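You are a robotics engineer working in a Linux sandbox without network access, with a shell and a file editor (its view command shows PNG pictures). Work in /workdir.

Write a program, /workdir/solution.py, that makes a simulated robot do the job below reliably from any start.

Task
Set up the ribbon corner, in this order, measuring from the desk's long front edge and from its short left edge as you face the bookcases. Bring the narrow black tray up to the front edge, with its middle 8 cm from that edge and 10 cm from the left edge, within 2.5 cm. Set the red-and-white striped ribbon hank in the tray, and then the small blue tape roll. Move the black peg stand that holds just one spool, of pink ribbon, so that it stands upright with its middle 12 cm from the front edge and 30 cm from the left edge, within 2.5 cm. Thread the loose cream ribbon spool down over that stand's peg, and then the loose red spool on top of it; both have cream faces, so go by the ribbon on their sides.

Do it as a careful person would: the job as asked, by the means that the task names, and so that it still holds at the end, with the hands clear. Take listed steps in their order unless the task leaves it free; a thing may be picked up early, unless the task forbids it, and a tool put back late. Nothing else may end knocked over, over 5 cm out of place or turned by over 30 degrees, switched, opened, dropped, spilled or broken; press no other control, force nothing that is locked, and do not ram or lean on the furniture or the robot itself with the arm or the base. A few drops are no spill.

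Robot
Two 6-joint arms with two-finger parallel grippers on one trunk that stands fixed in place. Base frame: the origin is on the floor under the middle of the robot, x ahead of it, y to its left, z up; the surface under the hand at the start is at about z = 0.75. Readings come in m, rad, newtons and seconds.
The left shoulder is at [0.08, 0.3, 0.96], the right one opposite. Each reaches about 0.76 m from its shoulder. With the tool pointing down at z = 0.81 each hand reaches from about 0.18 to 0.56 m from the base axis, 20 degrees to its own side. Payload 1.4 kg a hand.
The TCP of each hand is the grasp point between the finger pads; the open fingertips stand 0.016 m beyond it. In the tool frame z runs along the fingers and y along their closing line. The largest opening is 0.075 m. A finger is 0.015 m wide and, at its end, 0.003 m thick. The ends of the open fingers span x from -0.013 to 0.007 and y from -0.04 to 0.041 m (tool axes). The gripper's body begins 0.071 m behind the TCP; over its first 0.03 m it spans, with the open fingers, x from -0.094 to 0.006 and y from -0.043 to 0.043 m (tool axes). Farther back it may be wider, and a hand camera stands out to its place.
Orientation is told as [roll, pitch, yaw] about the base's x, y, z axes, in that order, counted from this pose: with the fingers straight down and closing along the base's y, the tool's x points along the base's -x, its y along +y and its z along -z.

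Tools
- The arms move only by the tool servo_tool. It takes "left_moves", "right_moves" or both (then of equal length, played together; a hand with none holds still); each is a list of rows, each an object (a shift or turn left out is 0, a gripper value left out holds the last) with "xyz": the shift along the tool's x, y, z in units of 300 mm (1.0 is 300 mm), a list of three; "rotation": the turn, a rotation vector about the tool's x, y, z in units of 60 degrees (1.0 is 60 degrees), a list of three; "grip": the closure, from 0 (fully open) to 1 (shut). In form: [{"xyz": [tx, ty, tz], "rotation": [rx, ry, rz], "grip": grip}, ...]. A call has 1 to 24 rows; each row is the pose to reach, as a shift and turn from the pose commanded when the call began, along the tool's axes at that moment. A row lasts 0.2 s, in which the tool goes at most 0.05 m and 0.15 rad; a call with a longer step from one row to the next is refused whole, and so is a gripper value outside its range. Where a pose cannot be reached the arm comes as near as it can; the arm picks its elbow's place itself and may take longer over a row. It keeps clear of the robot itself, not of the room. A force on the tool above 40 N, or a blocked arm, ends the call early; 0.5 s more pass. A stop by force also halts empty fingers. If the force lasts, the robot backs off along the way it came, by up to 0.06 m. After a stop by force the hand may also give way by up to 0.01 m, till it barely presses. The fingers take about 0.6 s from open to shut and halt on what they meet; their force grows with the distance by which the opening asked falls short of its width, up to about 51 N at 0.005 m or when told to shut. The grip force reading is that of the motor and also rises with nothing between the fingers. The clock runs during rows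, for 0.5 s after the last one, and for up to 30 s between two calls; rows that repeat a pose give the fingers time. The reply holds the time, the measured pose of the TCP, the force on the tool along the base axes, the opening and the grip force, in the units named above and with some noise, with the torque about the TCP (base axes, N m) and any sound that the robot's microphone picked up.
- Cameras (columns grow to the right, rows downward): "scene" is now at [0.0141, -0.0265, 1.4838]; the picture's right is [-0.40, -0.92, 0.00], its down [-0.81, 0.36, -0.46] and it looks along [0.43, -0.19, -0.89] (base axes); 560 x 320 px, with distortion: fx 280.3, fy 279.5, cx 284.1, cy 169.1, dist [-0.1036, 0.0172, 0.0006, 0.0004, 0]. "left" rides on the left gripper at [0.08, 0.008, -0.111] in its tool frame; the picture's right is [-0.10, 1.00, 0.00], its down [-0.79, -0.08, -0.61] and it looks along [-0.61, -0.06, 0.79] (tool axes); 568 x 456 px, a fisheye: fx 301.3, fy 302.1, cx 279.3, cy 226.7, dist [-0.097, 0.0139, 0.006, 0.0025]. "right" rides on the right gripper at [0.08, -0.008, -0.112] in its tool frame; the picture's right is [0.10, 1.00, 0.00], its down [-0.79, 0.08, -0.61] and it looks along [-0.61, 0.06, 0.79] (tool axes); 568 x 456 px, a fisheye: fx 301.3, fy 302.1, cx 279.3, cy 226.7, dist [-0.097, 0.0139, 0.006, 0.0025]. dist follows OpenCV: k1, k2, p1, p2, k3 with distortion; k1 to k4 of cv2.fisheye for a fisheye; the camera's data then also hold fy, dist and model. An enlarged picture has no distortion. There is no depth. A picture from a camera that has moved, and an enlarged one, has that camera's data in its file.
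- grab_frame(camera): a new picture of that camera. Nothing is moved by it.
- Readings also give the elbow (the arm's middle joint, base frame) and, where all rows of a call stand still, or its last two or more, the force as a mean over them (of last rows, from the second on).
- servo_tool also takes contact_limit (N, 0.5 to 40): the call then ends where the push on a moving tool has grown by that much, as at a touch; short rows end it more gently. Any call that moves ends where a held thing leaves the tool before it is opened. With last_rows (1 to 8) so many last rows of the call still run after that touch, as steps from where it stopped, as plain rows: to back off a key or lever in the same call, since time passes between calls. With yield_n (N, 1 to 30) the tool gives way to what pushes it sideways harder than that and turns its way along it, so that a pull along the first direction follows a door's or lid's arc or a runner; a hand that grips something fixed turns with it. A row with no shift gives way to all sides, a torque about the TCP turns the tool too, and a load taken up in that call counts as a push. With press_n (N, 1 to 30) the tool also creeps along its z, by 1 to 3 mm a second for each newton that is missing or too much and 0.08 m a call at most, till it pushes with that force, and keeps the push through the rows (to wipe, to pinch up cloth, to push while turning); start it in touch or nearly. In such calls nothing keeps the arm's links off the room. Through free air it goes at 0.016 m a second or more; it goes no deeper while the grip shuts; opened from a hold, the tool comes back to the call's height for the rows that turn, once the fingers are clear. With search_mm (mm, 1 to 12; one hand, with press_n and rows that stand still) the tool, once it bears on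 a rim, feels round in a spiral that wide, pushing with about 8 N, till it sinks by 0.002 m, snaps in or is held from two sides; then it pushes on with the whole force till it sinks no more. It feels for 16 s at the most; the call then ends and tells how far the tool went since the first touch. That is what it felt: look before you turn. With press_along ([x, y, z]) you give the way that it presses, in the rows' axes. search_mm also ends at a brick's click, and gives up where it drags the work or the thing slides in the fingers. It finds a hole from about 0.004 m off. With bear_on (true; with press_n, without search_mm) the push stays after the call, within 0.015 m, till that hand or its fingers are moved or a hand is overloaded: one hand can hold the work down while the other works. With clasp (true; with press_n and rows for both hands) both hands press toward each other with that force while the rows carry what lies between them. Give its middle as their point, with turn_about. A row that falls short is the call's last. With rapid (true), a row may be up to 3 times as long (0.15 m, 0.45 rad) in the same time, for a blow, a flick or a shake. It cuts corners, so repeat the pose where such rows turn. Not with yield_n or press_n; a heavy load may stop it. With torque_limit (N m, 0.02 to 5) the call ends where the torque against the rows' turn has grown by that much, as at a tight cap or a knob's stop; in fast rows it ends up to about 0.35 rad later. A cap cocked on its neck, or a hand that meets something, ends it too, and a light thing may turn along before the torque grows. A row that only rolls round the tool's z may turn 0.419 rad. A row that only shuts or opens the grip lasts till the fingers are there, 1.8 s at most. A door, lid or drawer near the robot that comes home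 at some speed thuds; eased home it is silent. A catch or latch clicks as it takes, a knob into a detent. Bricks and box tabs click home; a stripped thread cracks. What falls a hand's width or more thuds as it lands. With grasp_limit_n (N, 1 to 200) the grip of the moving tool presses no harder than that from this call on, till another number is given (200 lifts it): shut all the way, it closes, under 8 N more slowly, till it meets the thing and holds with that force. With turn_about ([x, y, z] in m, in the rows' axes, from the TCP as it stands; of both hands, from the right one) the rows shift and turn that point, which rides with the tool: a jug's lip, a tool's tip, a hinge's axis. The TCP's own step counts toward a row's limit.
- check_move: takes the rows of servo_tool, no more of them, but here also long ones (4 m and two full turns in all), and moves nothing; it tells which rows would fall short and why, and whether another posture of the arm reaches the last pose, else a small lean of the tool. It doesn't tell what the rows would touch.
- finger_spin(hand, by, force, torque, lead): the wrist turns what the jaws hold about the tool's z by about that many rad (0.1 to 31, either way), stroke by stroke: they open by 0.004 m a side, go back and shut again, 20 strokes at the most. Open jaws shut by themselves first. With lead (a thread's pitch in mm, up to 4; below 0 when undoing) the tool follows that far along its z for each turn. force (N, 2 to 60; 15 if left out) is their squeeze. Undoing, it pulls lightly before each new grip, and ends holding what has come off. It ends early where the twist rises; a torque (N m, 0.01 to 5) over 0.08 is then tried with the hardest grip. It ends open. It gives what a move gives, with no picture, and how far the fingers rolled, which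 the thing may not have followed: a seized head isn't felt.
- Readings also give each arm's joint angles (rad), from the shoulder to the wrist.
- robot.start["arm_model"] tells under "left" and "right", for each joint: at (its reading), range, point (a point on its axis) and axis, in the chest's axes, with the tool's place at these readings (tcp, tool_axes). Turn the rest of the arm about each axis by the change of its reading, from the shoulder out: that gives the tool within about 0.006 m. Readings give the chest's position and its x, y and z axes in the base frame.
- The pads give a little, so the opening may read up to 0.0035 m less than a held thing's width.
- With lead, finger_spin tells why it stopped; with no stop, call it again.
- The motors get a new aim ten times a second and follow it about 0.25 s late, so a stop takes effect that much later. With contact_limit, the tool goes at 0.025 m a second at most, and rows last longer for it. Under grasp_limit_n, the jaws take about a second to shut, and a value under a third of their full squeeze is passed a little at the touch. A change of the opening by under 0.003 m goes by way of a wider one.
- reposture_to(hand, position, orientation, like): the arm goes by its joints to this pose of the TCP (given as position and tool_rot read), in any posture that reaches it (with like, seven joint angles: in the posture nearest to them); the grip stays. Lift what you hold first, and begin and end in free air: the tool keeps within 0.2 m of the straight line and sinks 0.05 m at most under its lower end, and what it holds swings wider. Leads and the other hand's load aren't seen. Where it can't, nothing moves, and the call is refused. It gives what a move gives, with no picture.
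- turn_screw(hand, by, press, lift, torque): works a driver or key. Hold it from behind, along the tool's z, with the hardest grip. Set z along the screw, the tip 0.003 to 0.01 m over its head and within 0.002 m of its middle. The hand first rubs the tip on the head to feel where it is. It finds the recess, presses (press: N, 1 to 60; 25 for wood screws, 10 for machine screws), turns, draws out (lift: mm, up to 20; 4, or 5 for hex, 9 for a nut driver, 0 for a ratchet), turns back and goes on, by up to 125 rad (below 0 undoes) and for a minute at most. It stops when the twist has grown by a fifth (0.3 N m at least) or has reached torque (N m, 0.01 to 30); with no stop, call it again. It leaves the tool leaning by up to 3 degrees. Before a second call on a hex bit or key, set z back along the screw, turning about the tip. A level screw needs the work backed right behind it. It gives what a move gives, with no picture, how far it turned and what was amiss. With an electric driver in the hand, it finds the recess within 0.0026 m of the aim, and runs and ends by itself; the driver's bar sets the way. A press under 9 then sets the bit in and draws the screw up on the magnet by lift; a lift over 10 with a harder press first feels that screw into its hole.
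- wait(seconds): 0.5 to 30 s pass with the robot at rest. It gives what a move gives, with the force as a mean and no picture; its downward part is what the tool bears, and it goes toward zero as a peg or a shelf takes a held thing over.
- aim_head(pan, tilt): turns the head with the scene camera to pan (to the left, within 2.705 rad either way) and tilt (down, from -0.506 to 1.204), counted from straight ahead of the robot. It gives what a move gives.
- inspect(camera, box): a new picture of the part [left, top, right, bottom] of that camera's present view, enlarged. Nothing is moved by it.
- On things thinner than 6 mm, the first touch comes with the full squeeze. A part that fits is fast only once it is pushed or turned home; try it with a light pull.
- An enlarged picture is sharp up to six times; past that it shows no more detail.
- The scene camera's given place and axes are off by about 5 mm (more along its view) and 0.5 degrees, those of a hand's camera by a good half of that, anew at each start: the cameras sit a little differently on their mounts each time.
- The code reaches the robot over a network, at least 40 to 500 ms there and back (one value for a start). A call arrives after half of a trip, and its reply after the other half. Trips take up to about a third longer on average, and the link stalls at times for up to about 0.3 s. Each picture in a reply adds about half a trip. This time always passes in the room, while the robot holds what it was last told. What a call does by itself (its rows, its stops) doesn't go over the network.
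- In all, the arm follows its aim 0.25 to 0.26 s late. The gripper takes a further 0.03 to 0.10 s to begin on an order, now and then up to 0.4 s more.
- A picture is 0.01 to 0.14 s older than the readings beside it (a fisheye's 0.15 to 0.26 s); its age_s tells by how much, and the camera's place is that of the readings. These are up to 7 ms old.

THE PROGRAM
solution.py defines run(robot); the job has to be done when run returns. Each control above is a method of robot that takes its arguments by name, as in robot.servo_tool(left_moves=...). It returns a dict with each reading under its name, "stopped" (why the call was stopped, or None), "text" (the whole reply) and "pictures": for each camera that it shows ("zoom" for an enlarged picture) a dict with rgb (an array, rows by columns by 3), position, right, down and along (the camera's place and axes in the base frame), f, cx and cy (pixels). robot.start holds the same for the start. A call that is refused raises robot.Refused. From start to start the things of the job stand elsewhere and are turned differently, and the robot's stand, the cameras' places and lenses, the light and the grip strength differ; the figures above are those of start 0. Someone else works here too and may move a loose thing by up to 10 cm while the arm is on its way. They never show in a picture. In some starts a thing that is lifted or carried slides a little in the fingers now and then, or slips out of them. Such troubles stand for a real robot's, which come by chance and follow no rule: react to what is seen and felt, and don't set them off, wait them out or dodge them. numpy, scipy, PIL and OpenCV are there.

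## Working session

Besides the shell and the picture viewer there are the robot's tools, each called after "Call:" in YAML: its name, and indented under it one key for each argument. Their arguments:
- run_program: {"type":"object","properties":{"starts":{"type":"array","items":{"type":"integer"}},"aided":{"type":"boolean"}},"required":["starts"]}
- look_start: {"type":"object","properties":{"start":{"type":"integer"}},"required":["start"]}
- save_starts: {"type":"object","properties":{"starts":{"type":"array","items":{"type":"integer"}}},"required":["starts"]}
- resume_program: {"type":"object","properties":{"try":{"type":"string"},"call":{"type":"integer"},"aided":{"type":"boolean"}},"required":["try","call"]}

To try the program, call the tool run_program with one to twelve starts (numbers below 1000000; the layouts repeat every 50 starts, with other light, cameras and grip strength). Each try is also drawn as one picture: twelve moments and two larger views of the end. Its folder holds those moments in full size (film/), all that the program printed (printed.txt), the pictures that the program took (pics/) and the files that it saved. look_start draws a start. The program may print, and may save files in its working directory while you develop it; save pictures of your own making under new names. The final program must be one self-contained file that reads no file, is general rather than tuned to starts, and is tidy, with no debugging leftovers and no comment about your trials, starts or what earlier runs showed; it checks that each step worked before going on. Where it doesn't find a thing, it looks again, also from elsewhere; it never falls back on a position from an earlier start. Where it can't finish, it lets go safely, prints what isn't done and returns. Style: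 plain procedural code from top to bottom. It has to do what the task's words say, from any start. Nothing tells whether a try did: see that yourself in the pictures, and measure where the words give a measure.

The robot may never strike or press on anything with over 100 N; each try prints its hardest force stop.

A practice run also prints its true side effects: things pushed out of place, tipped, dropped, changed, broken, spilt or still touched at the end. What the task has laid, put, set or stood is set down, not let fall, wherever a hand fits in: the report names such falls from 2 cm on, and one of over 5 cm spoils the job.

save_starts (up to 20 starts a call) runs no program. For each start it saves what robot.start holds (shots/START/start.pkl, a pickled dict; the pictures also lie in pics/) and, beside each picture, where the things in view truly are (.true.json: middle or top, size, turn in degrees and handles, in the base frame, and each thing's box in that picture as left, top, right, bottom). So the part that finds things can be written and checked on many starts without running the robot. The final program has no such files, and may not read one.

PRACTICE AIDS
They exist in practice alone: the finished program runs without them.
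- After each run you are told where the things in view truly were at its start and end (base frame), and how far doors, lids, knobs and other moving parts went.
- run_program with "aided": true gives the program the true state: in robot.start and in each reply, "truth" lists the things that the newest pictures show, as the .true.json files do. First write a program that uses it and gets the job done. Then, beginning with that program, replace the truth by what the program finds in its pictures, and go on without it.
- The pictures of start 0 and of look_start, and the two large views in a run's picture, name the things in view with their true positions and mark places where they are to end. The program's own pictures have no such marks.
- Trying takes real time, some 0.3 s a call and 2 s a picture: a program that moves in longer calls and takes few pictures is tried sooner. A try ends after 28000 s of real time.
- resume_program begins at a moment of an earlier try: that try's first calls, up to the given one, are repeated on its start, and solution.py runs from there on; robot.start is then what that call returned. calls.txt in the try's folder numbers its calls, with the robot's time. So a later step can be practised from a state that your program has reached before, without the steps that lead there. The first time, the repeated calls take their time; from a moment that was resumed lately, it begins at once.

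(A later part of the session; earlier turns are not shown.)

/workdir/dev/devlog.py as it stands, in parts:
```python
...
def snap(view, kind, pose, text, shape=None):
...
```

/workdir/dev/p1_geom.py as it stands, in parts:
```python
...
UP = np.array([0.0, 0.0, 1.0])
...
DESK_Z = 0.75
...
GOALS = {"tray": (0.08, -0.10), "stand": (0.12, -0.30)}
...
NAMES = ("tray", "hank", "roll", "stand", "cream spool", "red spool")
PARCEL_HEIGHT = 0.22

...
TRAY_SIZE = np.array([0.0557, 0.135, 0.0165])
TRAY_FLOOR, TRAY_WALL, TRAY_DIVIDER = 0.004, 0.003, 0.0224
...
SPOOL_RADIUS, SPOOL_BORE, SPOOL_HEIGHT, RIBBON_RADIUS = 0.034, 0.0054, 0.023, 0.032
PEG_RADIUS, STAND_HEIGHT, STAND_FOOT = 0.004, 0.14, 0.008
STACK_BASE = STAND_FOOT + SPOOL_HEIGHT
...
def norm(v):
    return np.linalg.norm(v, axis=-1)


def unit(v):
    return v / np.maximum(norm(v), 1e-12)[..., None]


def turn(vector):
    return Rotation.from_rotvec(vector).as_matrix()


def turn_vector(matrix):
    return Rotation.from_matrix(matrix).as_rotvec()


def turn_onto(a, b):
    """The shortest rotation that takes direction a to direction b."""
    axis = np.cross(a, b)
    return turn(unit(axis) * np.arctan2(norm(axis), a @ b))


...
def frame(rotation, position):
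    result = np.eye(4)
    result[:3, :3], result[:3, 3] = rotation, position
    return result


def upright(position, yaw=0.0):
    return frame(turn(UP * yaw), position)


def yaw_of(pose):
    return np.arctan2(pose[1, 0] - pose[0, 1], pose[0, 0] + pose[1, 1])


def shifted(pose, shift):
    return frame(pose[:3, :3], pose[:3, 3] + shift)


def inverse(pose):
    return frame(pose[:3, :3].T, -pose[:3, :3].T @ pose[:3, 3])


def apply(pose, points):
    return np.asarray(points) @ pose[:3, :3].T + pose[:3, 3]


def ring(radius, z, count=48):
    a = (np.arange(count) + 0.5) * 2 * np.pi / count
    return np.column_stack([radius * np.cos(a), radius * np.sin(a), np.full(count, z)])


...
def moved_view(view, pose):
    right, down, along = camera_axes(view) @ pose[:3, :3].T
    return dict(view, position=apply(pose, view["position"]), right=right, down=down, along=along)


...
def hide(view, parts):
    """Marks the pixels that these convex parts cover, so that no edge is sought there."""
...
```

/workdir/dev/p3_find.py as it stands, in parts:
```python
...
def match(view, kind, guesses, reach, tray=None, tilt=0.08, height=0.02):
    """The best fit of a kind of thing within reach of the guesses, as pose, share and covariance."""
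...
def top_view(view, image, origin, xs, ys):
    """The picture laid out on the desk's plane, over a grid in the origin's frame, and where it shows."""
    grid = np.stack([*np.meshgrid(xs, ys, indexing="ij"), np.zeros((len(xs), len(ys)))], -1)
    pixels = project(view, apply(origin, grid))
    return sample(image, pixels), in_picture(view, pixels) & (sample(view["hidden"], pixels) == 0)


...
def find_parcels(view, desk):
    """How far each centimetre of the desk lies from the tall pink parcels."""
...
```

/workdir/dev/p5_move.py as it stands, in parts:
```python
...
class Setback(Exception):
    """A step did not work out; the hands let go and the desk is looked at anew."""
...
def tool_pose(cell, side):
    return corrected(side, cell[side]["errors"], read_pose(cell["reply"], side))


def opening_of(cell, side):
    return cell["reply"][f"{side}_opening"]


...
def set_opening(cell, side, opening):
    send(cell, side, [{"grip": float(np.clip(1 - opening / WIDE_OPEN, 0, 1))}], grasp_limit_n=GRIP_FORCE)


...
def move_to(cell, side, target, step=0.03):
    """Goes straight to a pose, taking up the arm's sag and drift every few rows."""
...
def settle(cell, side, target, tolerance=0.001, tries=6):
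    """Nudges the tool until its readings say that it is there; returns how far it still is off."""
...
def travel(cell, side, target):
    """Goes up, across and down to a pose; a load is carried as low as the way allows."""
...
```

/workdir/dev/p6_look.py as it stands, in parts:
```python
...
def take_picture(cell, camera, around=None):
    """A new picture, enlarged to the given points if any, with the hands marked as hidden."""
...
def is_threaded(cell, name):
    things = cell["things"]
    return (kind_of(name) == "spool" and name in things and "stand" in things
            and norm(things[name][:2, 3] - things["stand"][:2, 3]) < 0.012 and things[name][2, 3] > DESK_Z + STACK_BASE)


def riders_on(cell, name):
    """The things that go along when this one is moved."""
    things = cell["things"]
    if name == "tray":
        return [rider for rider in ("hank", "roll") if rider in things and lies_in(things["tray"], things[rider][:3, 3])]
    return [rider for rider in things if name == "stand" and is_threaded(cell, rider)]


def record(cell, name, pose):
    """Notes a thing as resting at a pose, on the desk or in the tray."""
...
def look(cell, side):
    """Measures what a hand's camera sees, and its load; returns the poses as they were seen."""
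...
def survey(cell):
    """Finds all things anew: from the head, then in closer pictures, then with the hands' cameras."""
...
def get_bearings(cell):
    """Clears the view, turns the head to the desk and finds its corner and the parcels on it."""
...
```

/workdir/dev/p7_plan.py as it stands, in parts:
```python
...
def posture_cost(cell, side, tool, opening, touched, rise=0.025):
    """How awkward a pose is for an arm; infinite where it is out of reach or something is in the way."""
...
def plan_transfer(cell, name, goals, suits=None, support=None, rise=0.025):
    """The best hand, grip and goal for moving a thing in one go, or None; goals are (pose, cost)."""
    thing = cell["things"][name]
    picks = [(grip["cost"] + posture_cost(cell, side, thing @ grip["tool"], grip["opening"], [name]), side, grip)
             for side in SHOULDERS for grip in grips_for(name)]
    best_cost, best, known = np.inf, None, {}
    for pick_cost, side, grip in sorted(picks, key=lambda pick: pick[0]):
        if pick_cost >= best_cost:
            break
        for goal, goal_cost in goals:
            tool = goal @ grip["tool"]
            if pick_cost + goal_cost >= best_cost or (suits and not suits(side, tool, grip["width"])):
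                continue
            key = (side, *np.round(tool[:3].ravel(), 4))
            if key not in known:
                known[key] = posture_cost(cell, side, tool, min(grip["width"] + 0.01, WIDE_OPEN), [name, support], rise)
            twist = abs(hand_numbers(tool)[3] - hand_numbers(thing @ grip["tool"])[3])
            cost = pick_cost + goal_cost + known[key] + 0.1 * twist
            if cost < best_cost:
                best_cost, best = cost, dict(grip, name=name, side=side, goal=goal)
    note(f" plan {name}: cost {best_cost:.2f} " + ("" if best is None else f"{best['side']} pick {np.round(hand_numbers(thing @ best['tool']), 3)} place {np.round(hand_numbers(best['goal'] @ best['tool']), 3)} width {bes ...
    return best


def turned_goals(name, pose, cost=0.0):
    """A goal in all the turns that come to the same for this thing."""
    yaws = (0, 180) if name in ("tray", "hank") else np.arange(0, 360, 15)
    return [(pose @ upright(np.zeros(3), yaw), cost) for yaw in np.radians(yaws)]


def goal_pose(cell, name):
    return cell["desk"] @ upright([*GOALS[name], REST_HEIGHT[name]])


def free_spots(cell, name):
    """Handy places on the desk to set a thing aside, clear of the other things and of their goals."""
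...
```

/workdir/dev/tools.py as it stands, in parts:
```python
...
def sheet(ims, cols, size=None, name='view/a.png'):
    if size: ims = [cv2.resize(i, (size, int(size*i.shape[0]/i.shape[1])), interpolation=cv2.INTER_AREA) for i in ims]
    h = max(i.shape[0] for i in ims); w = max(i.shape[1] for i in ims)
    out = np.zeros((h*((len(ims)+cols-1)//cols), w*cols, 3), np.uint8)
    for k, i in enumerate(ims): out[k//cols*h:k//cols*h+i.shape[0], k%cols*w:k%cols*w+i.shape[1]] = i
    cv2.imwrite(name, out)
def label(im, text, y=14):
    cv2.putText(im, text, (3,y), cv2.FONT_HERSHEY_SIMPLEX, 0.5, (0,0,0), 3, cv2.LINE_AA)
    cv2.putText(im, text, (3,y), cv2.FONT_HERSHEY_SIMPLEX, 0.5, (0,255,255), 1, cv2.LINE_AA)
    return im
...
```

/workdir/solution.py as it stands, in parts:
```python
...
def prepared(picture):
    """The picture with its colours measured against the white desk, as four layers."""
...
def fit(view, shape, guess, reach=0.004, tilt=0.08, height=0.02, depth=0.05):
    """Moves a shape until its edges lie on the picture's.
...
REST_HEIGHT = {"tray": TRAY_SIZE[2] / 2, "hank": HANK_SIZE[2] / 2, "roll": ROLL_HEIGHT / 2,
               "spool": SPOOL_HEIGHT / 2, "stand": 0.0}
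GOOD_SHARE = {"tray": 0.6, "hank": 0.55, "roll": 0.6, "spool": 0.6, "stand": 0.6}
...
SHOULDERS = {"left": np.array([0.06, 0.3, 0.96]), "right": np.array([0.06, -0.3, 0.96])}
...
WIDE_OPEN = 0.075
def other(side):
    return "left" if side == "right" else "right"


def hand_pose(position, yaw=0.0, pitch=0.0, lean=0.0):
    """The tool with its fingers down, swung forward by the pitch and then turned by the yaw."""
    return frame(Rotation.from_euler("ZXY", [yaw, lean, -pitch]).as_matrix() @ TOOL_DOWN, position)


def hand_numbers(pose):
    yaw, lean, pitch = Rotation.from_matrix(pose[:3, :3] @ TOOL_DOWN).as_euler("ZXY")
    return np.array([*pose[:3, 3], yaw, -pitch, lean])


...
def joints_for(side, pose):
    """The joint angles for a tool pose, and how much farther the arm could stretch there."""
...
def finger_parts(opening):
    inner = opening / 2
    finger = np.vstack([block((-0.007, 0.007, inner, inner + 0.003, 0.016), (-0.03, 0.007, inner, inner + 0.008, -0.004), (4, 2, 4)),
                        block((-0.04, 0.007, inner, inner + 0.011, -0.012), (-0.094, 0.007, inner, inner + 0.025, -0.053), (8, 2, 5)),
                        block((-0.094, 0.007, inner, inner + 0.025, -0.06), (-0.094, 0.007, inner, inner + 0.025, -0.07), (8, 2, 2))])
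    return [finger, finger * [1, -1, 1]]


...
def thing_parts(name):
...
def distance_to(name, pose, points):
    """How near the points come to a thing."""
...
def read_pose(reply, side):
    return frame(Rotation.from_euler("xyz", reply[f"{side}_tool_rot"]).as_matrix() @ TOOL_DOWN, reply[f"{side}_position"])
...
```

```bash
cd /workdir; cat > dev/p8_task.py <<'E'
# ---------------------------------------------------------------- taking and setting down

def find_again(cell, side, name):
    """Looks whether a thing still lies about where it was."""
    before = cell["things"][name]
    if name not in look(cell, side) and name not in look(cell, side):
        raise Setback(f"the {name} is not where it was")
    after = cell["things"][name]
    if norm(after[:3, 3] - before[:3, 3]) > 0.03 or abs(yaw_of(after @ inverse(before))) > 0.3:
        raise Setback(f"the {name} has been moved")


def check_hold(cell, plan):
    opening = opening_of(cell, plan["side"])
    if not max(plan["width"] - 0.006, 0.0004) < opening < plan["width"] + 0.005:
        raise Setback(f"the {plan['name']} is not well between the fingers")


def pick_up(cell, plan):
    name, side, things = plan["name"], plan["side"], cell["things"]
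    depth = max(part[:, 2].max() for part in thing_parts(name)) - apply(plan["tool"], finger_parts(0)[0])[:, 2].min()

    def over_thing(height):
        return shifted(things[name] @ plan["tool"], UP * height)

    travel(cell, side, over_thing(depth + 0.04))
    find_again(cell, side, name)
    for _ in range(3):
        move_to(cell, side, over_thing(depth + 0.01), 0.015)
        find_again(cell, side, name)
        set_opening(cell, side, plan["opening"])
        settle(cell, side, over_thing(depth + 0.005))
        settle(cell, side, over_thing(depth / 2), 0.0015, 2)
        if settle(cell, side, over_thing(0.0), 0.0012, 3)[2] < -0.005:
            continue
        seen = name in look(cell, side)
        miss = (over_thing(0.0) - tool_pose(cell, side))[:3, 3]
        note(f"  at grip: seen={seen} miss {np.round(miss * 1e3, 1)}")  #DEV
        if seen and norm(miss) < 0.005:
            break
        move_to(cell, side, shifted(tool_pose(cell, side), UP * (depth + 0.01)), 0.015)
    else:
        raise Setback(f"the fingers do not get round the {name}")
    set_opening(cell, side, 0.0)
    note(f"  shut: {opening_of(cell, side)} force {cell['reply'][side + '_gripper_force']}")  #DEV
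    check_hold(cell, plan)
    tool = tool_pose(cell, side)
    in_hand = inverse(tool) @ things[name]
    centring = upright([0, inverse(plan["tool"])[1, 3] - in_hand[1, 3], 0]) @ inverse(tool)
    cell[side]["load"] = {carried: centring @ things[carried] for carried in [name, *riders_on(cell, name)]}
    cell[side]["taken from"] = tool
    move_to(cell, side, shifted(tool, UP * 0.02), 0.01)
    check_hold(cell, plan)
    look(cell, side)


def release(cell, side, gap):
    cell[side]["load"] = {}
    set_opening(cell, side, opening_of(cell, side) + gap)


def withdraw(cell, side, height=0.035):
    move_to(cell, side, shifted(tool_pose(cell, side), UP * height), 0.01)
    set_opening(cell, side, WIDE_OPEN)


def set_down(cell, plan):
    """Sets the load on the desk."""
    name, side = plan["name"], plan["side"]

    def over_goal(height):
        return shifted(plan["goal"] @ inverse(cell[side]["load"][name]), UP * height)

    travel(cell, side, over_goal(0.02))
    check_hold(cell, plan)
    look(cell, side)
    settle(cell, side, over_goal(0.007), 0.002, 3)
    look(cell, side)
    settle(cell, side, over_goal(0.0), 0.002, 2)
    check_hold(cell, plan)
    riders = {rider: inverse(cell["things"][name]) @ cell["things"][rider] for rider in list(cell[side]["load"])[1:]}
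    release(cell, side, 0.016)
    record(cell, name, cell["things"][name])
    cell["things"].update({rider: cell["things"][name] @ pose for rider, pose in riders.items()})
    withdraw(cell, side, 0.05 if name == "stand" else 0.03)


def set_in_tray(cell, plan):
    """Lines the load up over its compartment by the hand's camera and lowers it in."""
    name, side, things = plan["name"], plan["side"], cell["things"]
    in_tray = inverse(things["tray"]) @ plan["goal"]
    rim = TRAY_SIZE[2] - TRAY_FLOOR

    def over_goal(height):
        return shifted(things["tray"] @ in_tray @ inverse(cell[side]["load"][name]), UP * height)

    def measure():
        check_hold(cell, plan)
        if "tray" not in look(cell, side) and "tray" not in look(cell, side):
            raise Setback("the tray is not where it was")
        offset = (inverse(things["tray"]) @ things[name] - in_tray)[:3, 3]
        note(f"  over compartment: {np.round(offset * 1e3, 1)}")  #DEV
        return offset

    travel(cell, side, over_goal(rim + 0.018))
    measure()
    for _ in range(3):
        for _ in range(4):
            settle(cell, side, over_goal(rim + 0.003), 0.0006)
            if norm(measure()[:2]) < 0.0009:
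                break
        settle(cell, side, over_goal(rim - 0.003), 0.001, 2)
        settle(cell, side, over_goal(0.002), 0.0015, 2)
        if measure()[2] < 0.6 * rim:
            release(cell, side, 0.005)
            record(cell, name, things[name])
            withdraw(cell, side)
            look(cell, side)
            return
    raise Setback(f"the {name} does not go into the tray")


def compartments(cell, name):
    tray = cell["things"]["tray"]
    pitch = (TRAY_SIZE[1] / 2 - TRAY_WALL + TRAY_DIVIDER) / 2
    poses = [tray @ upright([0, y, TRAY_FLOOR + REST_HEIGHT[name] - REST_HEIGHT["tray"]]) for y in (-pitch, 0, pitch)]
    taken = [cell["things"][rider] for rider in riders_on(cell, "tray") if rider != name]
    return [goal for pose in poses if all(norm((pose - rider)[:2, 3]) > 0.035 for rider in taken)
            for goal in turned_goals(name, pose)]


def fits_compartment(cell, tool, width):
    """Whether the fingers find room beside what they hold."""
    closing = np.abs(tool[:3, 1] @ cell["things"]["tray"][:3, :2])
    return np.all(closing * (width + 0.009) + closing[::-1] * 0.016 < [0.05, 0.0405])


# ---------------------------------------------------------------- threading a spool

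def seat_pose(cell, name):
    below = sum(rider != name for rider in riders_on(cell, "stand"))
    return shifted(cell["things"]["stand"], UP * (STACK_BASE + (below + 0.5) * SPOOL_HEIGHT))


def clears_peg(side, tool, width):
    """Whether the gripper leans away from the peg, and out of both cameras' way."""
    lean = -tool[:2, 2]
    return tool[2, 0] > 0.25 and unit(lean)[1] * np.sign(SHOULDERS[side][1]) > 0.7


def watch_peg(cell, side):
    """Brings a hand's camera to where it sees the peg from the side."""
    tip = apply(cell["things"]["stand"], UP * STAND_HEIGHT)
    ahead = tip - cell["scene lens"]["position"]
    square_on = np.arctan2(ahead[1], ahead[0]) - np.sign(SHOULDERS[side][1]) * np.pi / 2
    options = []
    for swing, distance in product(np.radians([0, -12, 12, -25, 25]), (0.27, 0.29)):
        pose = hand_pose(np.zeros(3), square_on + swing, np.radians(45))
        eye = tip + distance * (turn(UP * (square_on + swing)) @ [-1, 0, 0.42])
        pose = shifted(pose, eye - apply(pose, cell[side]["lens"]["position"]))
        options.append((posture_cost(cell, side, pose, WIDE_OPEN, [], 0.0) + abs(swing), pose))
    cost, pose = min(options, key=lambda option: option[0])
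    if cost == np.inf:
        raise Setback("the peg cannot be watched from the side")
    travel(cell, side, pose)
    find_again(cell, side, "stand")


def sight_peg(cell, camera, name, track):
    """Fits the stand and the held spool in one camera's picture; the track holds both as last seen there."""
    things = cell["things"]
    stand = track.get("stand", things["stand"])
    spool = track.get("bias", stand @ inverse(things["stand"])) @ things[name]
    view = take_picture(cell, camera, np.vstack([apply(stand, ring(0.045, 0.0)), apply(stand, ring(0.045, STAND_HEIGHT + 0.055))]))
    reach = 0.006 if "bias" in track else 0.02
    spool, spool_share, _ = match(view, "spool", [spool], reach)
    snap(view, "spool", spool, f"spool {spool_share:.2f}")  #DEV
    hide(view, [apply(spool, part) for part in thing_parts(name)]
         + [apply(stand @ inverse(things["stand"]) @ things[rider], thing_parts(rider)[0])
            for rider in riders_on(cell, "stand") if rider != name])
    stand = match(view, "stand", [stand], reach, tilt=0.03, height=0.01)[0]
    peg, peg_share, _ = fit(view, peg_edges, stand, 0.002, 0.02, 0.0005, 0.0005)
    snap(view, "stand", peg, f"peg {peg_share:.2f}", peg_edges)  #DEV
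    if spool_share < GOOD_SHARE["spool"] or peg_share < 0.5:
        track.clear()
        return None
    track.update(stand=stand, bias=spool @ inverse(things[name]))
    mouth = apply(spool, -UP * SPOOL_HEIGHT / 2)
    across = unit(np.cross(peg[:3, 2], mouth - view["position"]))
    on_stand = apply(inverse(stand), mouth)
    note(f"   {camera}: across {1e3 * across @ (mouth - peg[:3, 3]):.2f} on stand {np.round(on_stand * 1e3, 1)} tilt {np.round(np.degrees(turn_vector(turn_onto(spool[:3, 2], stand[:3, 2]))), 1)} stand {np.round(stand[:3, 3], 4)}")  #DEV
    return across[:2], across @ (mouth - peg[:3, 3]), on_stand[2], turn_vector(turn_onto(spool[:3, 2], stand[:3, 2]))


def measure_spool(cell, plan, tracks):
    """How far the spool's hole is off the peg's axis, how high its underside is, and the turn that levels it."""
    for _ in range(3):
        check_hold(cell, plan)
        sights = [sight_peg(cell, camera, plan["name"], track) for camera, track in tracks.items()]
        if all(sight is not None for sight in sights):
            directions, gaps, heights, turns = zip(*sights)
            offset = np.append(np.linalg.solve(directions, gaps), 0.0)
            note(f"  spool offset {np.round(offset * 1e3, 2)} height {heights[0]:.4f} force {cell['reply'][plan['side'] + '_wrist_force']}")  #DEV
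            return offset, heights[0], turns[0]
        look(cell, plan["side"])
    raise Setback("the spool and the peg are not both in sight")


def thread(cell, plan):
    """Lines the held spool up with the peg as two cameras see them, and lowers it to its seat."""
    name, side, things = plan["name"], plan["side"], cell["things"]
    seat = seat_pose(cell, name)[2, 3] - SPOOL_HEIGHT / 2 - DESK_Z
    on_stand = inverse(things["stand"]) @ plan["goal"]
    tracks = {other(side): {}, "scene": {}}

    def steer(state, height, tolerance, tries=6):
        offset, now, levelling = state
        mouth = apply(things[name], -UP * SPOOL_HEIGHT / 2)
        rotation = turn(levelling * (norm(levelling) > 0.03))
        change = frame(rotation, mouth - rotation @ mouth - offset + UP * (height - now))
        settle(cell, side, change @ tool_pose(cell, side), tolerance, tries)
        return measure_spool(cell, plan, tracks)

    find_again(cell, other(side), "stand")
    above = shifted(things["stand"] @ on_stand, UP * (STAND_HEIGHT - seat + 0.022))
    travel(cell, side, above @ inverse(cell[side]["load"][name]))
    state = measure_spool(cell, plan, tracks)
    for _ in range(5):
        state = steer(state, STAND_HEIGHT + 0.006, 0.0007)
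        for _ in range(5):
            state = steer(state, STAND_HEIGHT + 0.002, 0.0004)
            if norm(state[0]) < 0.0007:
                break
        state = steer(state, STAND_HEIGHT - 0.005, 0.001, 2)
        if state[1] < STAND_HEIGHT - 0.0025 and norm(state[0]) < 0.002:
            break
    else:
        raise Setback(f"the {name} does not go onto the peg")
    for height in np.linspace(STAND_HEIGHT - 0.018, seat, 4):
        state = steer(state, height, 0.001, 3)
        if state[1] > height + 0.008:
            raise Setback(f"the {name} sticks on the peg")
    release(cell, side, 0.02)
    things[name] = seat_pose(cell, name)
    tool = tool_pose(cell, side)
    move_to(cell, side, shifted(tool, -0.05 * tool[:3, 2]), 0.008)
    move_to(cell, side, shifted(tool, -0.12 * tool[:3, 2]), 0.02)


# ---------------------------------------------------------------- the job

def is_done(cell, name):
    things = cell["things"]
    if name not in things:
        return False
    if name in GOALS:
        return norm((things[name] - goal_pose(cell, name))[:2, 3]) < 0.012
    return name in riders_on(cell, "tray") if name in ("hank", "roll") else is_threaded(cell, name)


def set_aside(cell, name):
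    plan = plan_transfer(cell, name, free_spots(cell, name))
    if plan:
        pick_up(cell, plan)
        set_down(cell, plan)
    return plan is not None


def do_step(cell, name):
    """Brings a thing to its place, or does what has to be done before that can be."""
    things = cell["things"]
    if name not in things:
        raise Setback(f"the {name} was not found")
    loose = [thing for thing in things if thing != name and not is_done(cell, thing)]
    if name in GOALS:
        outline = apply(goal_pose(cell, name), np.vstack(thing_parts(name)))
        for thing in loose:
            if distance_to(thing, things[thing], outline) < 0.007 and set_aside(cell, thing):
                return
        plan, finish = plan_transfer(cell, name, turned_goals(name, goal_pose(cell, name))), set_down
    elif name in ("hank", "roll"):
        plan = plan_transfer(cell, name, compartments(cell, name),
                             lambda side, tool, width: fits_compartment(cell, tool, width), "tray")
        finish = set_in_tray
    else:
        plan = plan_transfer(cell, name, turned_goals(name, seat_pose(cell, name)), clears_peg, None, STAND_HEIGHT - 0.01)
        finish = thread
    if plan:
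        if finish is thread:
            watch_peg(cell, other(plan["side"]))
        pick_up(cell, plan)
        finish(cell, plan)
    elif not set_aside(cell, name):
        neighbours = sorted(loose, key=lambda thing: norm((things[thing] - things[name])[:2, 3]) - 0.1 * (thing == "stand"))
        if not any(set_aside(cell, thing) for thing in neighbours[:2]):
            raise Setback(f"no hand can take the {name}")


def let_go(cell):
    """Puts back what a hand still holds, and lifts both hands clear."""
    for side in SHOULDERS:
        arm = cell[side]
        try:
            if arm["load"] and opening_of(cell, side) > 0.001:
                travel(cell, side, shifted(arm["taken from"], UP * 0.02))
                settle(cell, side, shifted(arm["taken from"], UP * 0.001), 0.002, 2)
        except (Setback, cell["robot"].Refused) as trouble:
            print(f"While putting a thing back: {trouble}")
        try:
            if arm["load"] or opening_of(cell, side) < WIDE_OPEN - 0.003:
                release(cell, side, 0.008)
                withdraw(cell, side)
        except (Setback, cell["robot"].Refused) as trouble:
            print(f"While letting go: {trouble}")


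def new_cell(robot):
    """All that the program knows: the last readings, the desk, the things, and each arm's state."""
    start = robot.start
    cell = {"robot": robot, "reply": start, "desk": None, "parcels": None, "things": {}}
    for side in SHOULDERS:
        reading = read_pose(start, side)
        cell[side] = {"errors": np.zeros(9), "spread": np.diag([0.04] * 6 + [0.008, 0.008, 0.002]) ** 2,
                      "joints": joints_for(side, reading)[0], "has looked": False, "load": {}, "taken from": None,
                      "lens": moved_view(start["pictures"][side], inverse(reading))}
    return cell


def run(robot):
    cell = new_cell(robot)
    _DEV["cell"] = cell  #DEV
    for _ in range(ROUNDS):
        try:
            if cell["desk"] is None:
                get_bearings(cell)
            survey(cell)
            to_do = [name for name in NAMES if not is_done(cell, name)]
            if not to_do:
                print("The ribbon corner is set up.")
                return
            note(f"STEP {to_do[0]}")  #DEV
            do_step(cell, to_do[0])
        except (Setback, robot.Refused) as trouble:
            print(f"Trying again: {trouble}")
            note(f"SETBACK {trouble}")  #DEV
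            let_go(cell)
    print("Not done:", ", ".join(name for name in NAMES if not is_done(cell, name)))
E
sed -i 's/^PARCEL_HEIGHT = 0.22/PARCEL_HEIGHT = 0.22\nROUNDS = 9/' dev/p1_geom.py
cat > dev/build.py <<'E'
import sys,re
final = len(sys.argv)>1 and sys.argv[1]=='final'
parts=['p1_geom','p2_fit','p3_find','p4_arm']+([] if final else ['devlog'])+['p5_move','p6_look','p7_plan','p8_task']
src=''.join(open(f'/workdir/dev/{p}.py').read().rstrip('\n')+'\n\n\n' for p in parts).rstrip('\n')+'\n'
if final: src=''.join(l for l in src.splitlines(True) if not l.rstrip().endswith('#DEV'))
open('/workdir/solution.py','w').write(src)
compile(src,'solution.py','exec'); print(len(src.splitlines()),'lines')
E
python3 dev/build.py
cat > dev/t13.py <<'E'
import os,sys
os.chdir('/tmp'); exec(open('/workdir/solution.py').read()); os.chdir('/workdir'); exec(open('dev/tools.py').read())
def note(t): pass
class Rb: pass
def load(i):
    rb=Rb(); rb.start=pickle.load(open(f'shots/{i}/start.pkl','rb')); cell=new_cell(rb)
    T=[]
    for c in ('scene','left','right'): T+=json.load(open(f'shots/{i}/pics/000_{c}.true.json'))['things']
    g=lambda n:list({tuple(x['centre']):x for x in T if x['name']==n and 'centre' in x}.values())
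    dk=g('white packing desk')[0]; cell['desk']=upright([dk['centre'][0]-0.475,dk['centre'][1]+1.15,0.75])
    sp=sorted([s for s in g('ribbon spool') if s['centre'][2]<0.765],key=lambda s:s['centre'][0])
    for n,t in zip(NAMES,[g('ribbon tray')[0],g('striped ribbon hank')[0],g('washi tape roll')[0],g('tall ribbon stand')[0],sp[1],sp[0]]):
        record(cell,n,upright(t['centre'],np.radians(t['yaw'])))
    cell['scene lens']=prepared(rb.start['pictures']['scene'])
    cell['parcels']=find_parcels(cell['scene lens'],cell['desk'])
    return cell
if __name__=='__main__' and len(sys.argv)>1:
  LOG=[]
  def pick_up(cell,plan): 
    h=hand_numbers(cell['things'][plan['name']]@plan['tool']); p=hand_numbers(plan['goal']@plan['tool'])
    LOG.append(f"{plan['name'][:5]}:{plan['side'][0]} p{np.degrees(h[4]):.0f} y{np.degrees(h[3]):.0f}>{np.degrees(p[3]):.0f} c{plan['cost']:.1f}")
  def fin(cell,plan): cell['things'][plan['name']]=plan['goal']
  set_down=fin
  def set_in_tray(cell,plan): fin(cell,plan)
  def thread(cell,plan): fin(cell,plan)
  def watch_peg(cell,side): pass
  for i in range(int(sys.argv[1]),int(sys.argv[2])):
    cell=load(i); LOG.clear(); t0=time.time()
    for _ in range(10):
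        todo=[n for n in NAMES if not is_done(cell,n)]
        if not todo: break
        try: do_step(cell,todo[0])
        except Setback as e: LOG.append(str(e)); break
    print(i,len(LOG),'|'.join(LOG),'%.0fs'%(time.time()-t0),flush=True)
E
sed -i 's/best_cost, best = cost, dict(grip, name=name, side=side, goal=goal)/best_cost, best = cost, dict(grip, name=name, side=side, goal=goal, cost=cost)/' dev/p7_plan.py; python3 dev/build.py
export OMP_NUM_THREADS=1; (python3 dev/t13.py 0 20 > /tmp/a.txt 2>&1 & python3 dev/t13.py 20 40 > /tmp/b.txt 2>&1; wait); cat /tmp/a.txt /tmp/b.txt
```

```text
1488 lines
1488 lines
0 6 tray:l p-0 y-90>-90 c0.0|hank:l p28 y-48>-0 c0.3|roll:r p15 y90>90 c0.1|stand:r p28 y-0>-0 c0.2|cream:r p-16 y-75>-75 c2.5|red s:r p-20 y-75>-75 c2.5 1s
1 6 tray:l p-0 y-90>-90 c0.0|hank:l p-0 y-41>-0 c0.1|roll:l p-0 y60>60 c0.0|stand:r p28 y-0>-0 c0.2|cream:r p-16 y-60>-60 c2.5|red s:r p-20 y-60>-60 c2.6 1s
2 6 tray:l p38 y-0>-0 c1.0|hank:l p15 y-31>-0 c0.1|roll:l p-0 y-120>-120 c0.0|stand:r p28 y-0>-0 c0.2|cream:r p-16 y-75>-75 c2.5|red s:r p-20 y-75>-75 c2.5 1s
3 6 tray:l p28 y-0>-0 c3.9|hank:l p-0 y16>-0 c0.0|roll:l p15 y30>60 c0.1|stand:r p15 y-0>-0 c0.1|cream:r p-16 y-60>-60 c2.5|red s:r p-20 y-60>-60 c2.6 1s
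4 6 tray:l p28 y-90>-90 c0.4|hank:l p-0 y-78>-0 c0.1|roll:l p-0 y60>60 c0.0|stand:r p38 y-0>-0 c0.4|cream:r p-20 y-75>-75 c2.5|red s:r p-20 y-75>-75 c2.5 1s
5 6 tray:l p38 y-0>-0 c1.0|hank:l p-0 y71>-0 c0.1|roll:l p28 y-75>-75 c0.2|stand:r p28 y-0>-0 c0.2|cream:r p-20 y-75>-75 c2.5|red s:r p-20 y-75>-75 c2.5 1s
6 6 tray:l p45 y-0>-0 c1.4|hank:l p15 y32>-0 c0.2|roll:l p28 y-90>-90 c0.2|stand:r p28 y-0>-0 c0.2|cream:r p-16 y-75>-75 c2.5|red s:r p-20 y-75>-75 c2.5 1s
7 6 tray:r p38 y-0>-0 c1.2|hank:l p15 y-35>-0 c0.1|roll:l p-0 y60>60 c0.0|stand:r p28 y-0>-0 c0.2|cream:r p-16 y-75>-75 c2.5|red s:r p-20 y-75>-75 c2.5 1s
8 6 tray:l p28 y-0>-0 c2.6|hank:l p15 y-60>-0 c0.2|roll:l p-0 y60>60 c0.0|stand:r p28 y-0>-0 c0.2|cream:r p-16 y-60>-60 c2.5|red s:r p-20 y-60>-60 c2.6 1s
9 6 tray:l p15 y-0>-0 c0.7|hank:l p-0 y34>-0 c0.1|roll:l p-0 y60>60 c0.0|stand:r p38 y-0>-0 c0.4|cream:r p-20 y-90>-60 c2.8|red s:r p-20 y-75>-75 c2.9 1s
10 6 tray:l p38 y-0>-0 c1.4|hank:l p-0 y17>-0 c0.0|roll:l p28 y-45>-60 c0.3|stand:l p38 y-45>-45 c0.4|cream:r p-20 y-75>-60 c2.8|red s:r p-20 y-75>-75 c2.9 1s
11 6 tray:l p45 y-0>-0 c1.2|hank:l p15 y-38>-0 c0.1|roll:l p-0 y60>60 c0.0|stand:r p45 y15>15 c0.6|cream:r p-20 y135>-75 c4.1|red s:r p-20 y-75>-75 c3.2 1s
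12 7 tray:l p45 y-0>-0 c1.6|hank:l p38 y-31>-90 c2.0|hank:l p15 y-0>-0 c0.1|roll:l p28 y-60>-60 c0.2|stand:r p38 y-0>-0 c0.4|cream:r p-20 y-105>-75 c2.7|red s:r p-20 y-90>-90 c3.0 1s
13 6 tray:l p50 y-0>-0 c3.1|hank:l p-0 y80>-0 c0.1|roll:l p-0 y60>60 c0.0|stand:r p28 y-0>-0 c0.2|cream:r p-16 y-75>-75 c2.5|red s:r p-20 y-75>-75 c2.5 1s
14 6 tray:l p28 y-0>-0 c0.8|hank:l p38 y-58>-0 c0.5|roll:l p-0 y60>60 c0.0|stand:r p38 y-0>-0 c0.4|cream:r p-20 y-90>-75 c2.6|red s:r p-20 y-75>-75 c3.0 1s
15 6 tray:l p38 y-0>-0 c1.3|hank:l p15 y51>-0 c0.2|roll:l p-0 y60>60 c0.0|stand:r p28 y15>15 c0.2|cream:r p-20 y-75>-75 c2.5|red s:r p-20 y-75>-75 c2.5 1s
16 6 tray:l p15 y-0>-0 c1.8|hank:l p-0 y6>-0 c0.0|roll:l p-0 y60>60 c0.0|stand:r p28 y-0>-0 c0.2|cream:r p-16 y-60>-60 c2.5|red s:r p-20 y-60>-60 c2.6 1s
17 6 tray:l p28 y-0>-0 c0.8|hank:l p15 y8>-0 c0.1|roll:l p28 y-75>-75 c0.2|stand:r p28 y-0>-0 c0.2|cream:r p-20 y-90>-75 c2.6|red s:r p-20 y-90>-90 c3.0 1s
18 6 tray:l p28 y-0>-0 c0.8|hank:l p-0 y-32>-0 c0.1|roll:l p28 y-90>-90 c0.2|stand:r p28 y-0>-0 c0.2|cream:r p-20 y-75>-75 c2.5|red s:r p-20 y-75>-75 c2.5 1s
19 6 tray:l p15 y-90>-90 c0.1|hank:l p-0 y14>-0 c0.0|roll:l p-0 y-120>-120 c0.0|stand:l p28 y-45>-45 c0.2|cream:r p-16 y-60>-60 c2.5|red s:r p-20 y-60>-60 c2.6 1s
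20 6 tray:l p45 y-0>-0 c1.7|hank:l p-0 y-36>-0 c0.1|roll:l p-0 y60>60 c0.0|stand:r p28 y-0>-0 c0.2|cream:r p-20 y-75>-75 c2.5|red s:r p-20 y-75>-75 c2.5 1s
21 6 tray:l p50 y-0>-0 c5.2|hank:l p38 y-43>-0 c0.5|roll:l p38 y-30>-60 c0.5|stand:r p28 y15>15 c0.3|cream:r p-20 y-75>-75 c2.6|red s:r p-20 y-90>-90 c3.0 1s
22 6 tray:l p28 y-90>-90 c0.5|hank:l p-0 y-18>-0 c0.0|roll:l p-0 y-120>-120 c0.0|stand:r p28 y15>15 c0.3|cream:r p-16 y-90>-75 c2.5|red s:r p-20 y-75>-75 c2.5 1s
23 6 tray:l p28 y-90>-90 c0.2|hank:l p-0 y75>-0 c0.1|roll:l p15 y-60>-60 c0.1|stand:r p28 y15>15 c0.2|cream:r p-20 y-75>-75 c2.5|red s:r p-20 y-75>-75 c2.5 1s
24 6 tray:l p28 y-0>-0 c1.0|hank:l p28 y49>-0 c0.3|roll:r p15 y90>90 c0.1|stand:r p28 y-0>-0 c0.2|cream:r p-16 y-75>-75 c2.5|red s:r p-20 y-75>-75 c2.5 1s
25 6 tray:l p-0 y-90>-90 c0.0|hank:l p-0 y29>-0 c0.1|roll:l p-0 y-105>-105 c0.0|stand:l p28 y-45>-45 c0.2|cream:r p-16 y-60>-60 c2.5|red s:r p-20 y-60>-60 c2.6 1s
26 6 tray:l p38 y-0>-0 c1.1|hank:l p15 y-43>-0 c0.1|roll:l p15 y-30>-60 c0.2|stand:r p38 y-0>-0 c0.4|cream:r p-20 y-60>-60 c2.8|red s:r p-20 y-75>-75 c2.9 1s
27 6 tray:l p28 y-0>-0 c0.8|hank:l p15 y-25>-0 c0.1|roll:l p-0 y-120>-120 c0.0|stand:r p28 y-0>-0 c0.2|cream:r p-20 y-75>-75 c2.5|red s:r p-20 y-75>-75 c2.5 1s
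28 6 tray:l p28 y-90>-90 c0.2|hank:l p-0 y44>-0 c0.1|roll:l p-0 y-90>-90 c0.0|stand:r p15 y-0>-0 c0.1|cream:r p-16 y-60>-60 c2.5|red s:r p-20 y-60>-60 c2.6 1s
29 6 tray:l p-0 y-90>-90 c0.0|hank:l p-0 y-25>-0 c0.0|roll:l p-0 y75>75 c0.0|stand:r p28 y-0>-0 c0.2|cream:r p-16 y-60>-60 c2.5|red s:r p-20 y-60>-60 c2.6 1s
30 10 stand:r p28 y30>30 c0.8|stand:r p28 y-0>-0 c0.8|stand:r p28 y-0>-0 c0.8|stand:r p28 y-0>-0 c0.8|stand:r p28 y-0>-0 c0.8|stand:r p28 y-0>-0 c0.8|stand:r p28 y-0>-0 c0.8|stand:r p28 y-0>-0 c0.8|stand:r p28 y-0>-0 c0.8|stand:r p28 y-0>-0 c0.8 4s
31 6 tray:l p15 y-0>-0 c0.8|hank:l p28 y-30>-0 c0.3|roll:l p-0 y60>60 c0.0|stand:r p28 y30>30 c0.3|cream:r p-20 y-90>-75 c2.6|red s:r p-20 y-75>-75 c3.0 1s
32 6 tray:l p28 y-0>-0 c2.6|hank:l p-0 y-29>-0 c0.1|roll:l p-0 y-120>-120 c0.0|stand:r p15 y-0>-0 c0.1|cream:r p-16 y-60>-60 c2.5|red s:r p-20 y-60>-60 c2.6 1s
33 6 tray:l p15 y-90>-90 c0.1|hank:l p-0 y-61>-0 c0.1|roll:l p-0 y-120>-120 c0.0|stand:r p28 y-0>-0 c0.2|cream:r p-20 y-75>-75 c2.5|red s:r p-20 y-75>-75 c2.5 1s
34 6 tray:l p38 y-0>-0 c1.0|hank:l p28 y2>-0 c0.2|roll:l p28 y-75>-75 c0.2|stand:r p28 y15>15 c0.2|cream:r p-20 y-90>-75 c2.6|red s:r p-20 y-75>-75 c3.0 1s
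35 6 tray:l p45 y-0>-0 c1.2|hank:l p15 y-62>-0 c0.2|roll:l p-0 y-105>-105 c0.0|stand:r p38 y-0>-0 c0.4|cream:r p-20 y-75>-75 c2.7|red s:r p-20 y-75>-75 c3.2 1s
36 6 tray:l p38 y-0>-0 c1.2|hank:l p28 y-54>-0 c0.3|roll:l p28 y-30>-60 c0.4|stand:r p45 y-0>-0 c0.6|cream:r p-20 y120>-75 c3.0|red s:r p-20 y-75>-75 c3.0 1s
37 6 tray:l p38 y-0>-0 c1.0|hank:l p15 y17>-0 c0.1|roll:r p15 y90>90 c0.1|stand:r p28 y-0>-0 c0.2|cream:r p-16 y-75>-75 c2.5|red s:r p-20 y-75>-75 c2.5 1s
38 6 tray:l p45 y-0>-0 c1.2|hank:l p45 y-76>-0 c0.9|roll:l p28 y-45>-60 c0.3|stand:r p38 y-0>-0 c0.4|cream:r p-20 y-90>-75 c2.6|red s:r p-20 y-75>-75 c3.0 1s
39 6 tray:l p15 y-90>-90 c0.2|hank:l p-0 y59>-0 c0.1|roll:l p-0 y60>60 c0.0|stand:r p28 y-0>-0 c0.2|cream:r p-16 y-60>-60 c2.5|red s:r p-20 y-60>-60 c2.6 1s
```

```bash
cd /workdir; cat > dev/t14.py <<'E'
import sys; sys.argv=sys.argv[:1]
exec(open('dev/t13.py').read())
ims=[]
for i in range(0,40):
    cell=load(i); v=cell['scene lens']
    if i%4 and i!=30: continue
    xs, ys = np.arange(0.0, 0.9, 0.01), -np.arange(0.0, 0.9, 0.01)
    im=top_view(v,v['rgb'],cell['desk'],xs,ys)[0][...,::-1].copy()
    im[(cell['parcels']<0)&(cell['parcels']>-0.012)]=(0,255,0)
    ims.append(label(cv2.resize(im[::-1],None,fx=3,fy=3),str(i)))
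sheet(ims,6)
E
python3 dev/t14.py
```

```text
(no output)
```

View /workdir/view/a.png

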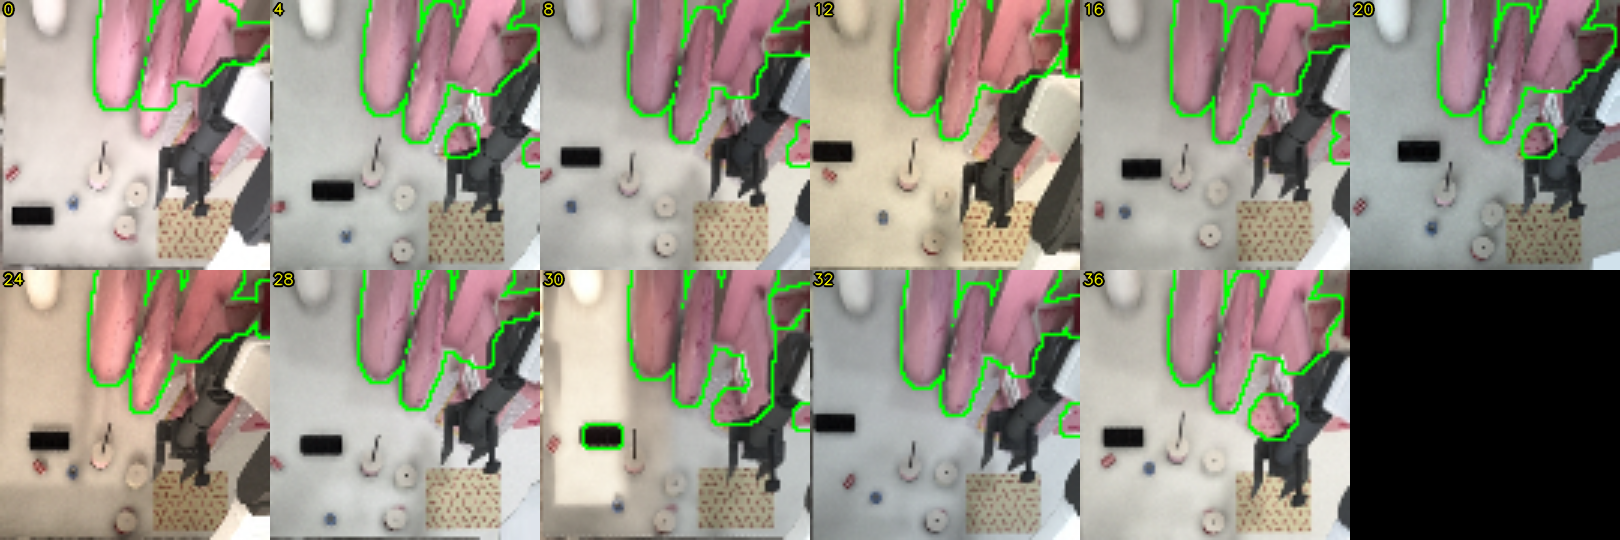

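```bash
cd /workdir; sed -i 's/    pink = shown \& (layers\[..., RED\] > 0.17) \& (layers\[..., RED\] + layers\[..., BLUE\] > -0.06)/    pink = shown \& (layers[..., DARK] < 2.0) \& (layers[..., RED] > 0.14) \& (layers[..., RED] + layers[..., BLUE] > -0.06)/' dev/p3_find.py; python3 dev/build.py; python3 dev/t13.py 30 31
```

```text
1488 lines
30 6 tray:l p28 y-0>-0 c0.8|hank:l p15 y-30>-0 c0.2|roll:l p-0 y60>60 c0.0|stand:r p28 y30>30 c0.2|cream:r p-20 y-60>-60 c2.8|red s:r p-20 y-75>-75 c2.9 1s
```

Call:
run_program:
  starts: [0]

```text
start 0: the program ran to its end; ended at 523 s after 344 calls; force stops 0; side effects: ribbon spool tipped; ribbon spool tipped; picture: runs/009_start0/film.png
truly, at the start (base frame, m): ribbon tray middle [0.437, 0.101, 0.758], turned 0.0 degrees; white packing desk middle [0.755, -0.95, 0.375], turned -90.0 degrees; striped ribbon hank middle [0.577, 0.169, 0.757], turned 132.0 degrees; ribbon tray top [0.437, 0.101, 0.754], turned 0.0 degrees; washi tape roll middle [0.48, -0.032, 0.758], turned 129.0 degrees; tall ribbon stand middle [0.563, -0.115, 0.82], turned -112.0 degrees; ribbon spool middle [0.507, -0.239, 0.762], turned -133.0 degrees; ribbon spool middle [0.401, -0.202, 0.762], turned 84.0 degrees; sheet of tissue paper middle [0.405, -0.44, 0.75], its own corners [[0.305, -0.315, 0.75], [0.305, -0.565, 0.75], [0.505, -0.565, 0.75], [0.505, -0.315, 0.75]], 100% lying open; ribbon spool middle [0.563, -0.115, 0.77], turned -112.0 degrees; flat yellow parcel middle [0.703, -0.478, 0.757], turned -32.0 degrees; flat pink parcel middle [0.708, -0.484, 0.764], turned -31.0 degrees; bubble wrap sheet middle [0.699, -0.495, 0.752], turned -90.0 degrees; small filled mailer middle [0.748, -0.477, 0.833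], turned -90.0 degrees; crumpled filled mailer middle [0.826, -0.288, 0.85], turned -90.0 degrees
truly, at the end (base frame, m): ribbon tray middle [0.357, 0.102, 0.758], turned 1.0 degrees; white packing desk middle [0.755, -0.95, 0.375], turned -90.0 degrees; striped ribbon hank middle [0.356, 0.059, 0.761], turned -177.0 degrees; ribbon tray top [0.357, 0.102, 0.754], turned 1.0 degrees; washi tape roll middle [0.358, 0.103, 0.762], turned 121.0 degrees; tall ribbon stand middle [0.399, -0.101, 0.82], turned -115.0 degrees; ribbon spool middle [0.478, -0.236, 0.783], turned -63.0 degrees; ribbon spool middle [0.377, -0.174, 0.784], turned 132.0 degrees; ribbon spool middle [0.399, -0.101, 0.77], turned -115.0 degrees; sheet of tissue paper middle [0.405, -0.44, 0.75], its own corners [[0.305, -0.315, 0.75], [0.305, -0.565, 0.75], [0.505, -0.565, 0.75], [0.505, -0.315, 0.75]], 100% lying open
Trying again: the cream spool is not where it was
Trying again: the red spool is not where it was
Trying again: no hand can take the cream spool
Trying again: the cream spool is not where it was
Trying again: the cream spool is not where it was
Not done: cream spool, red spool
```

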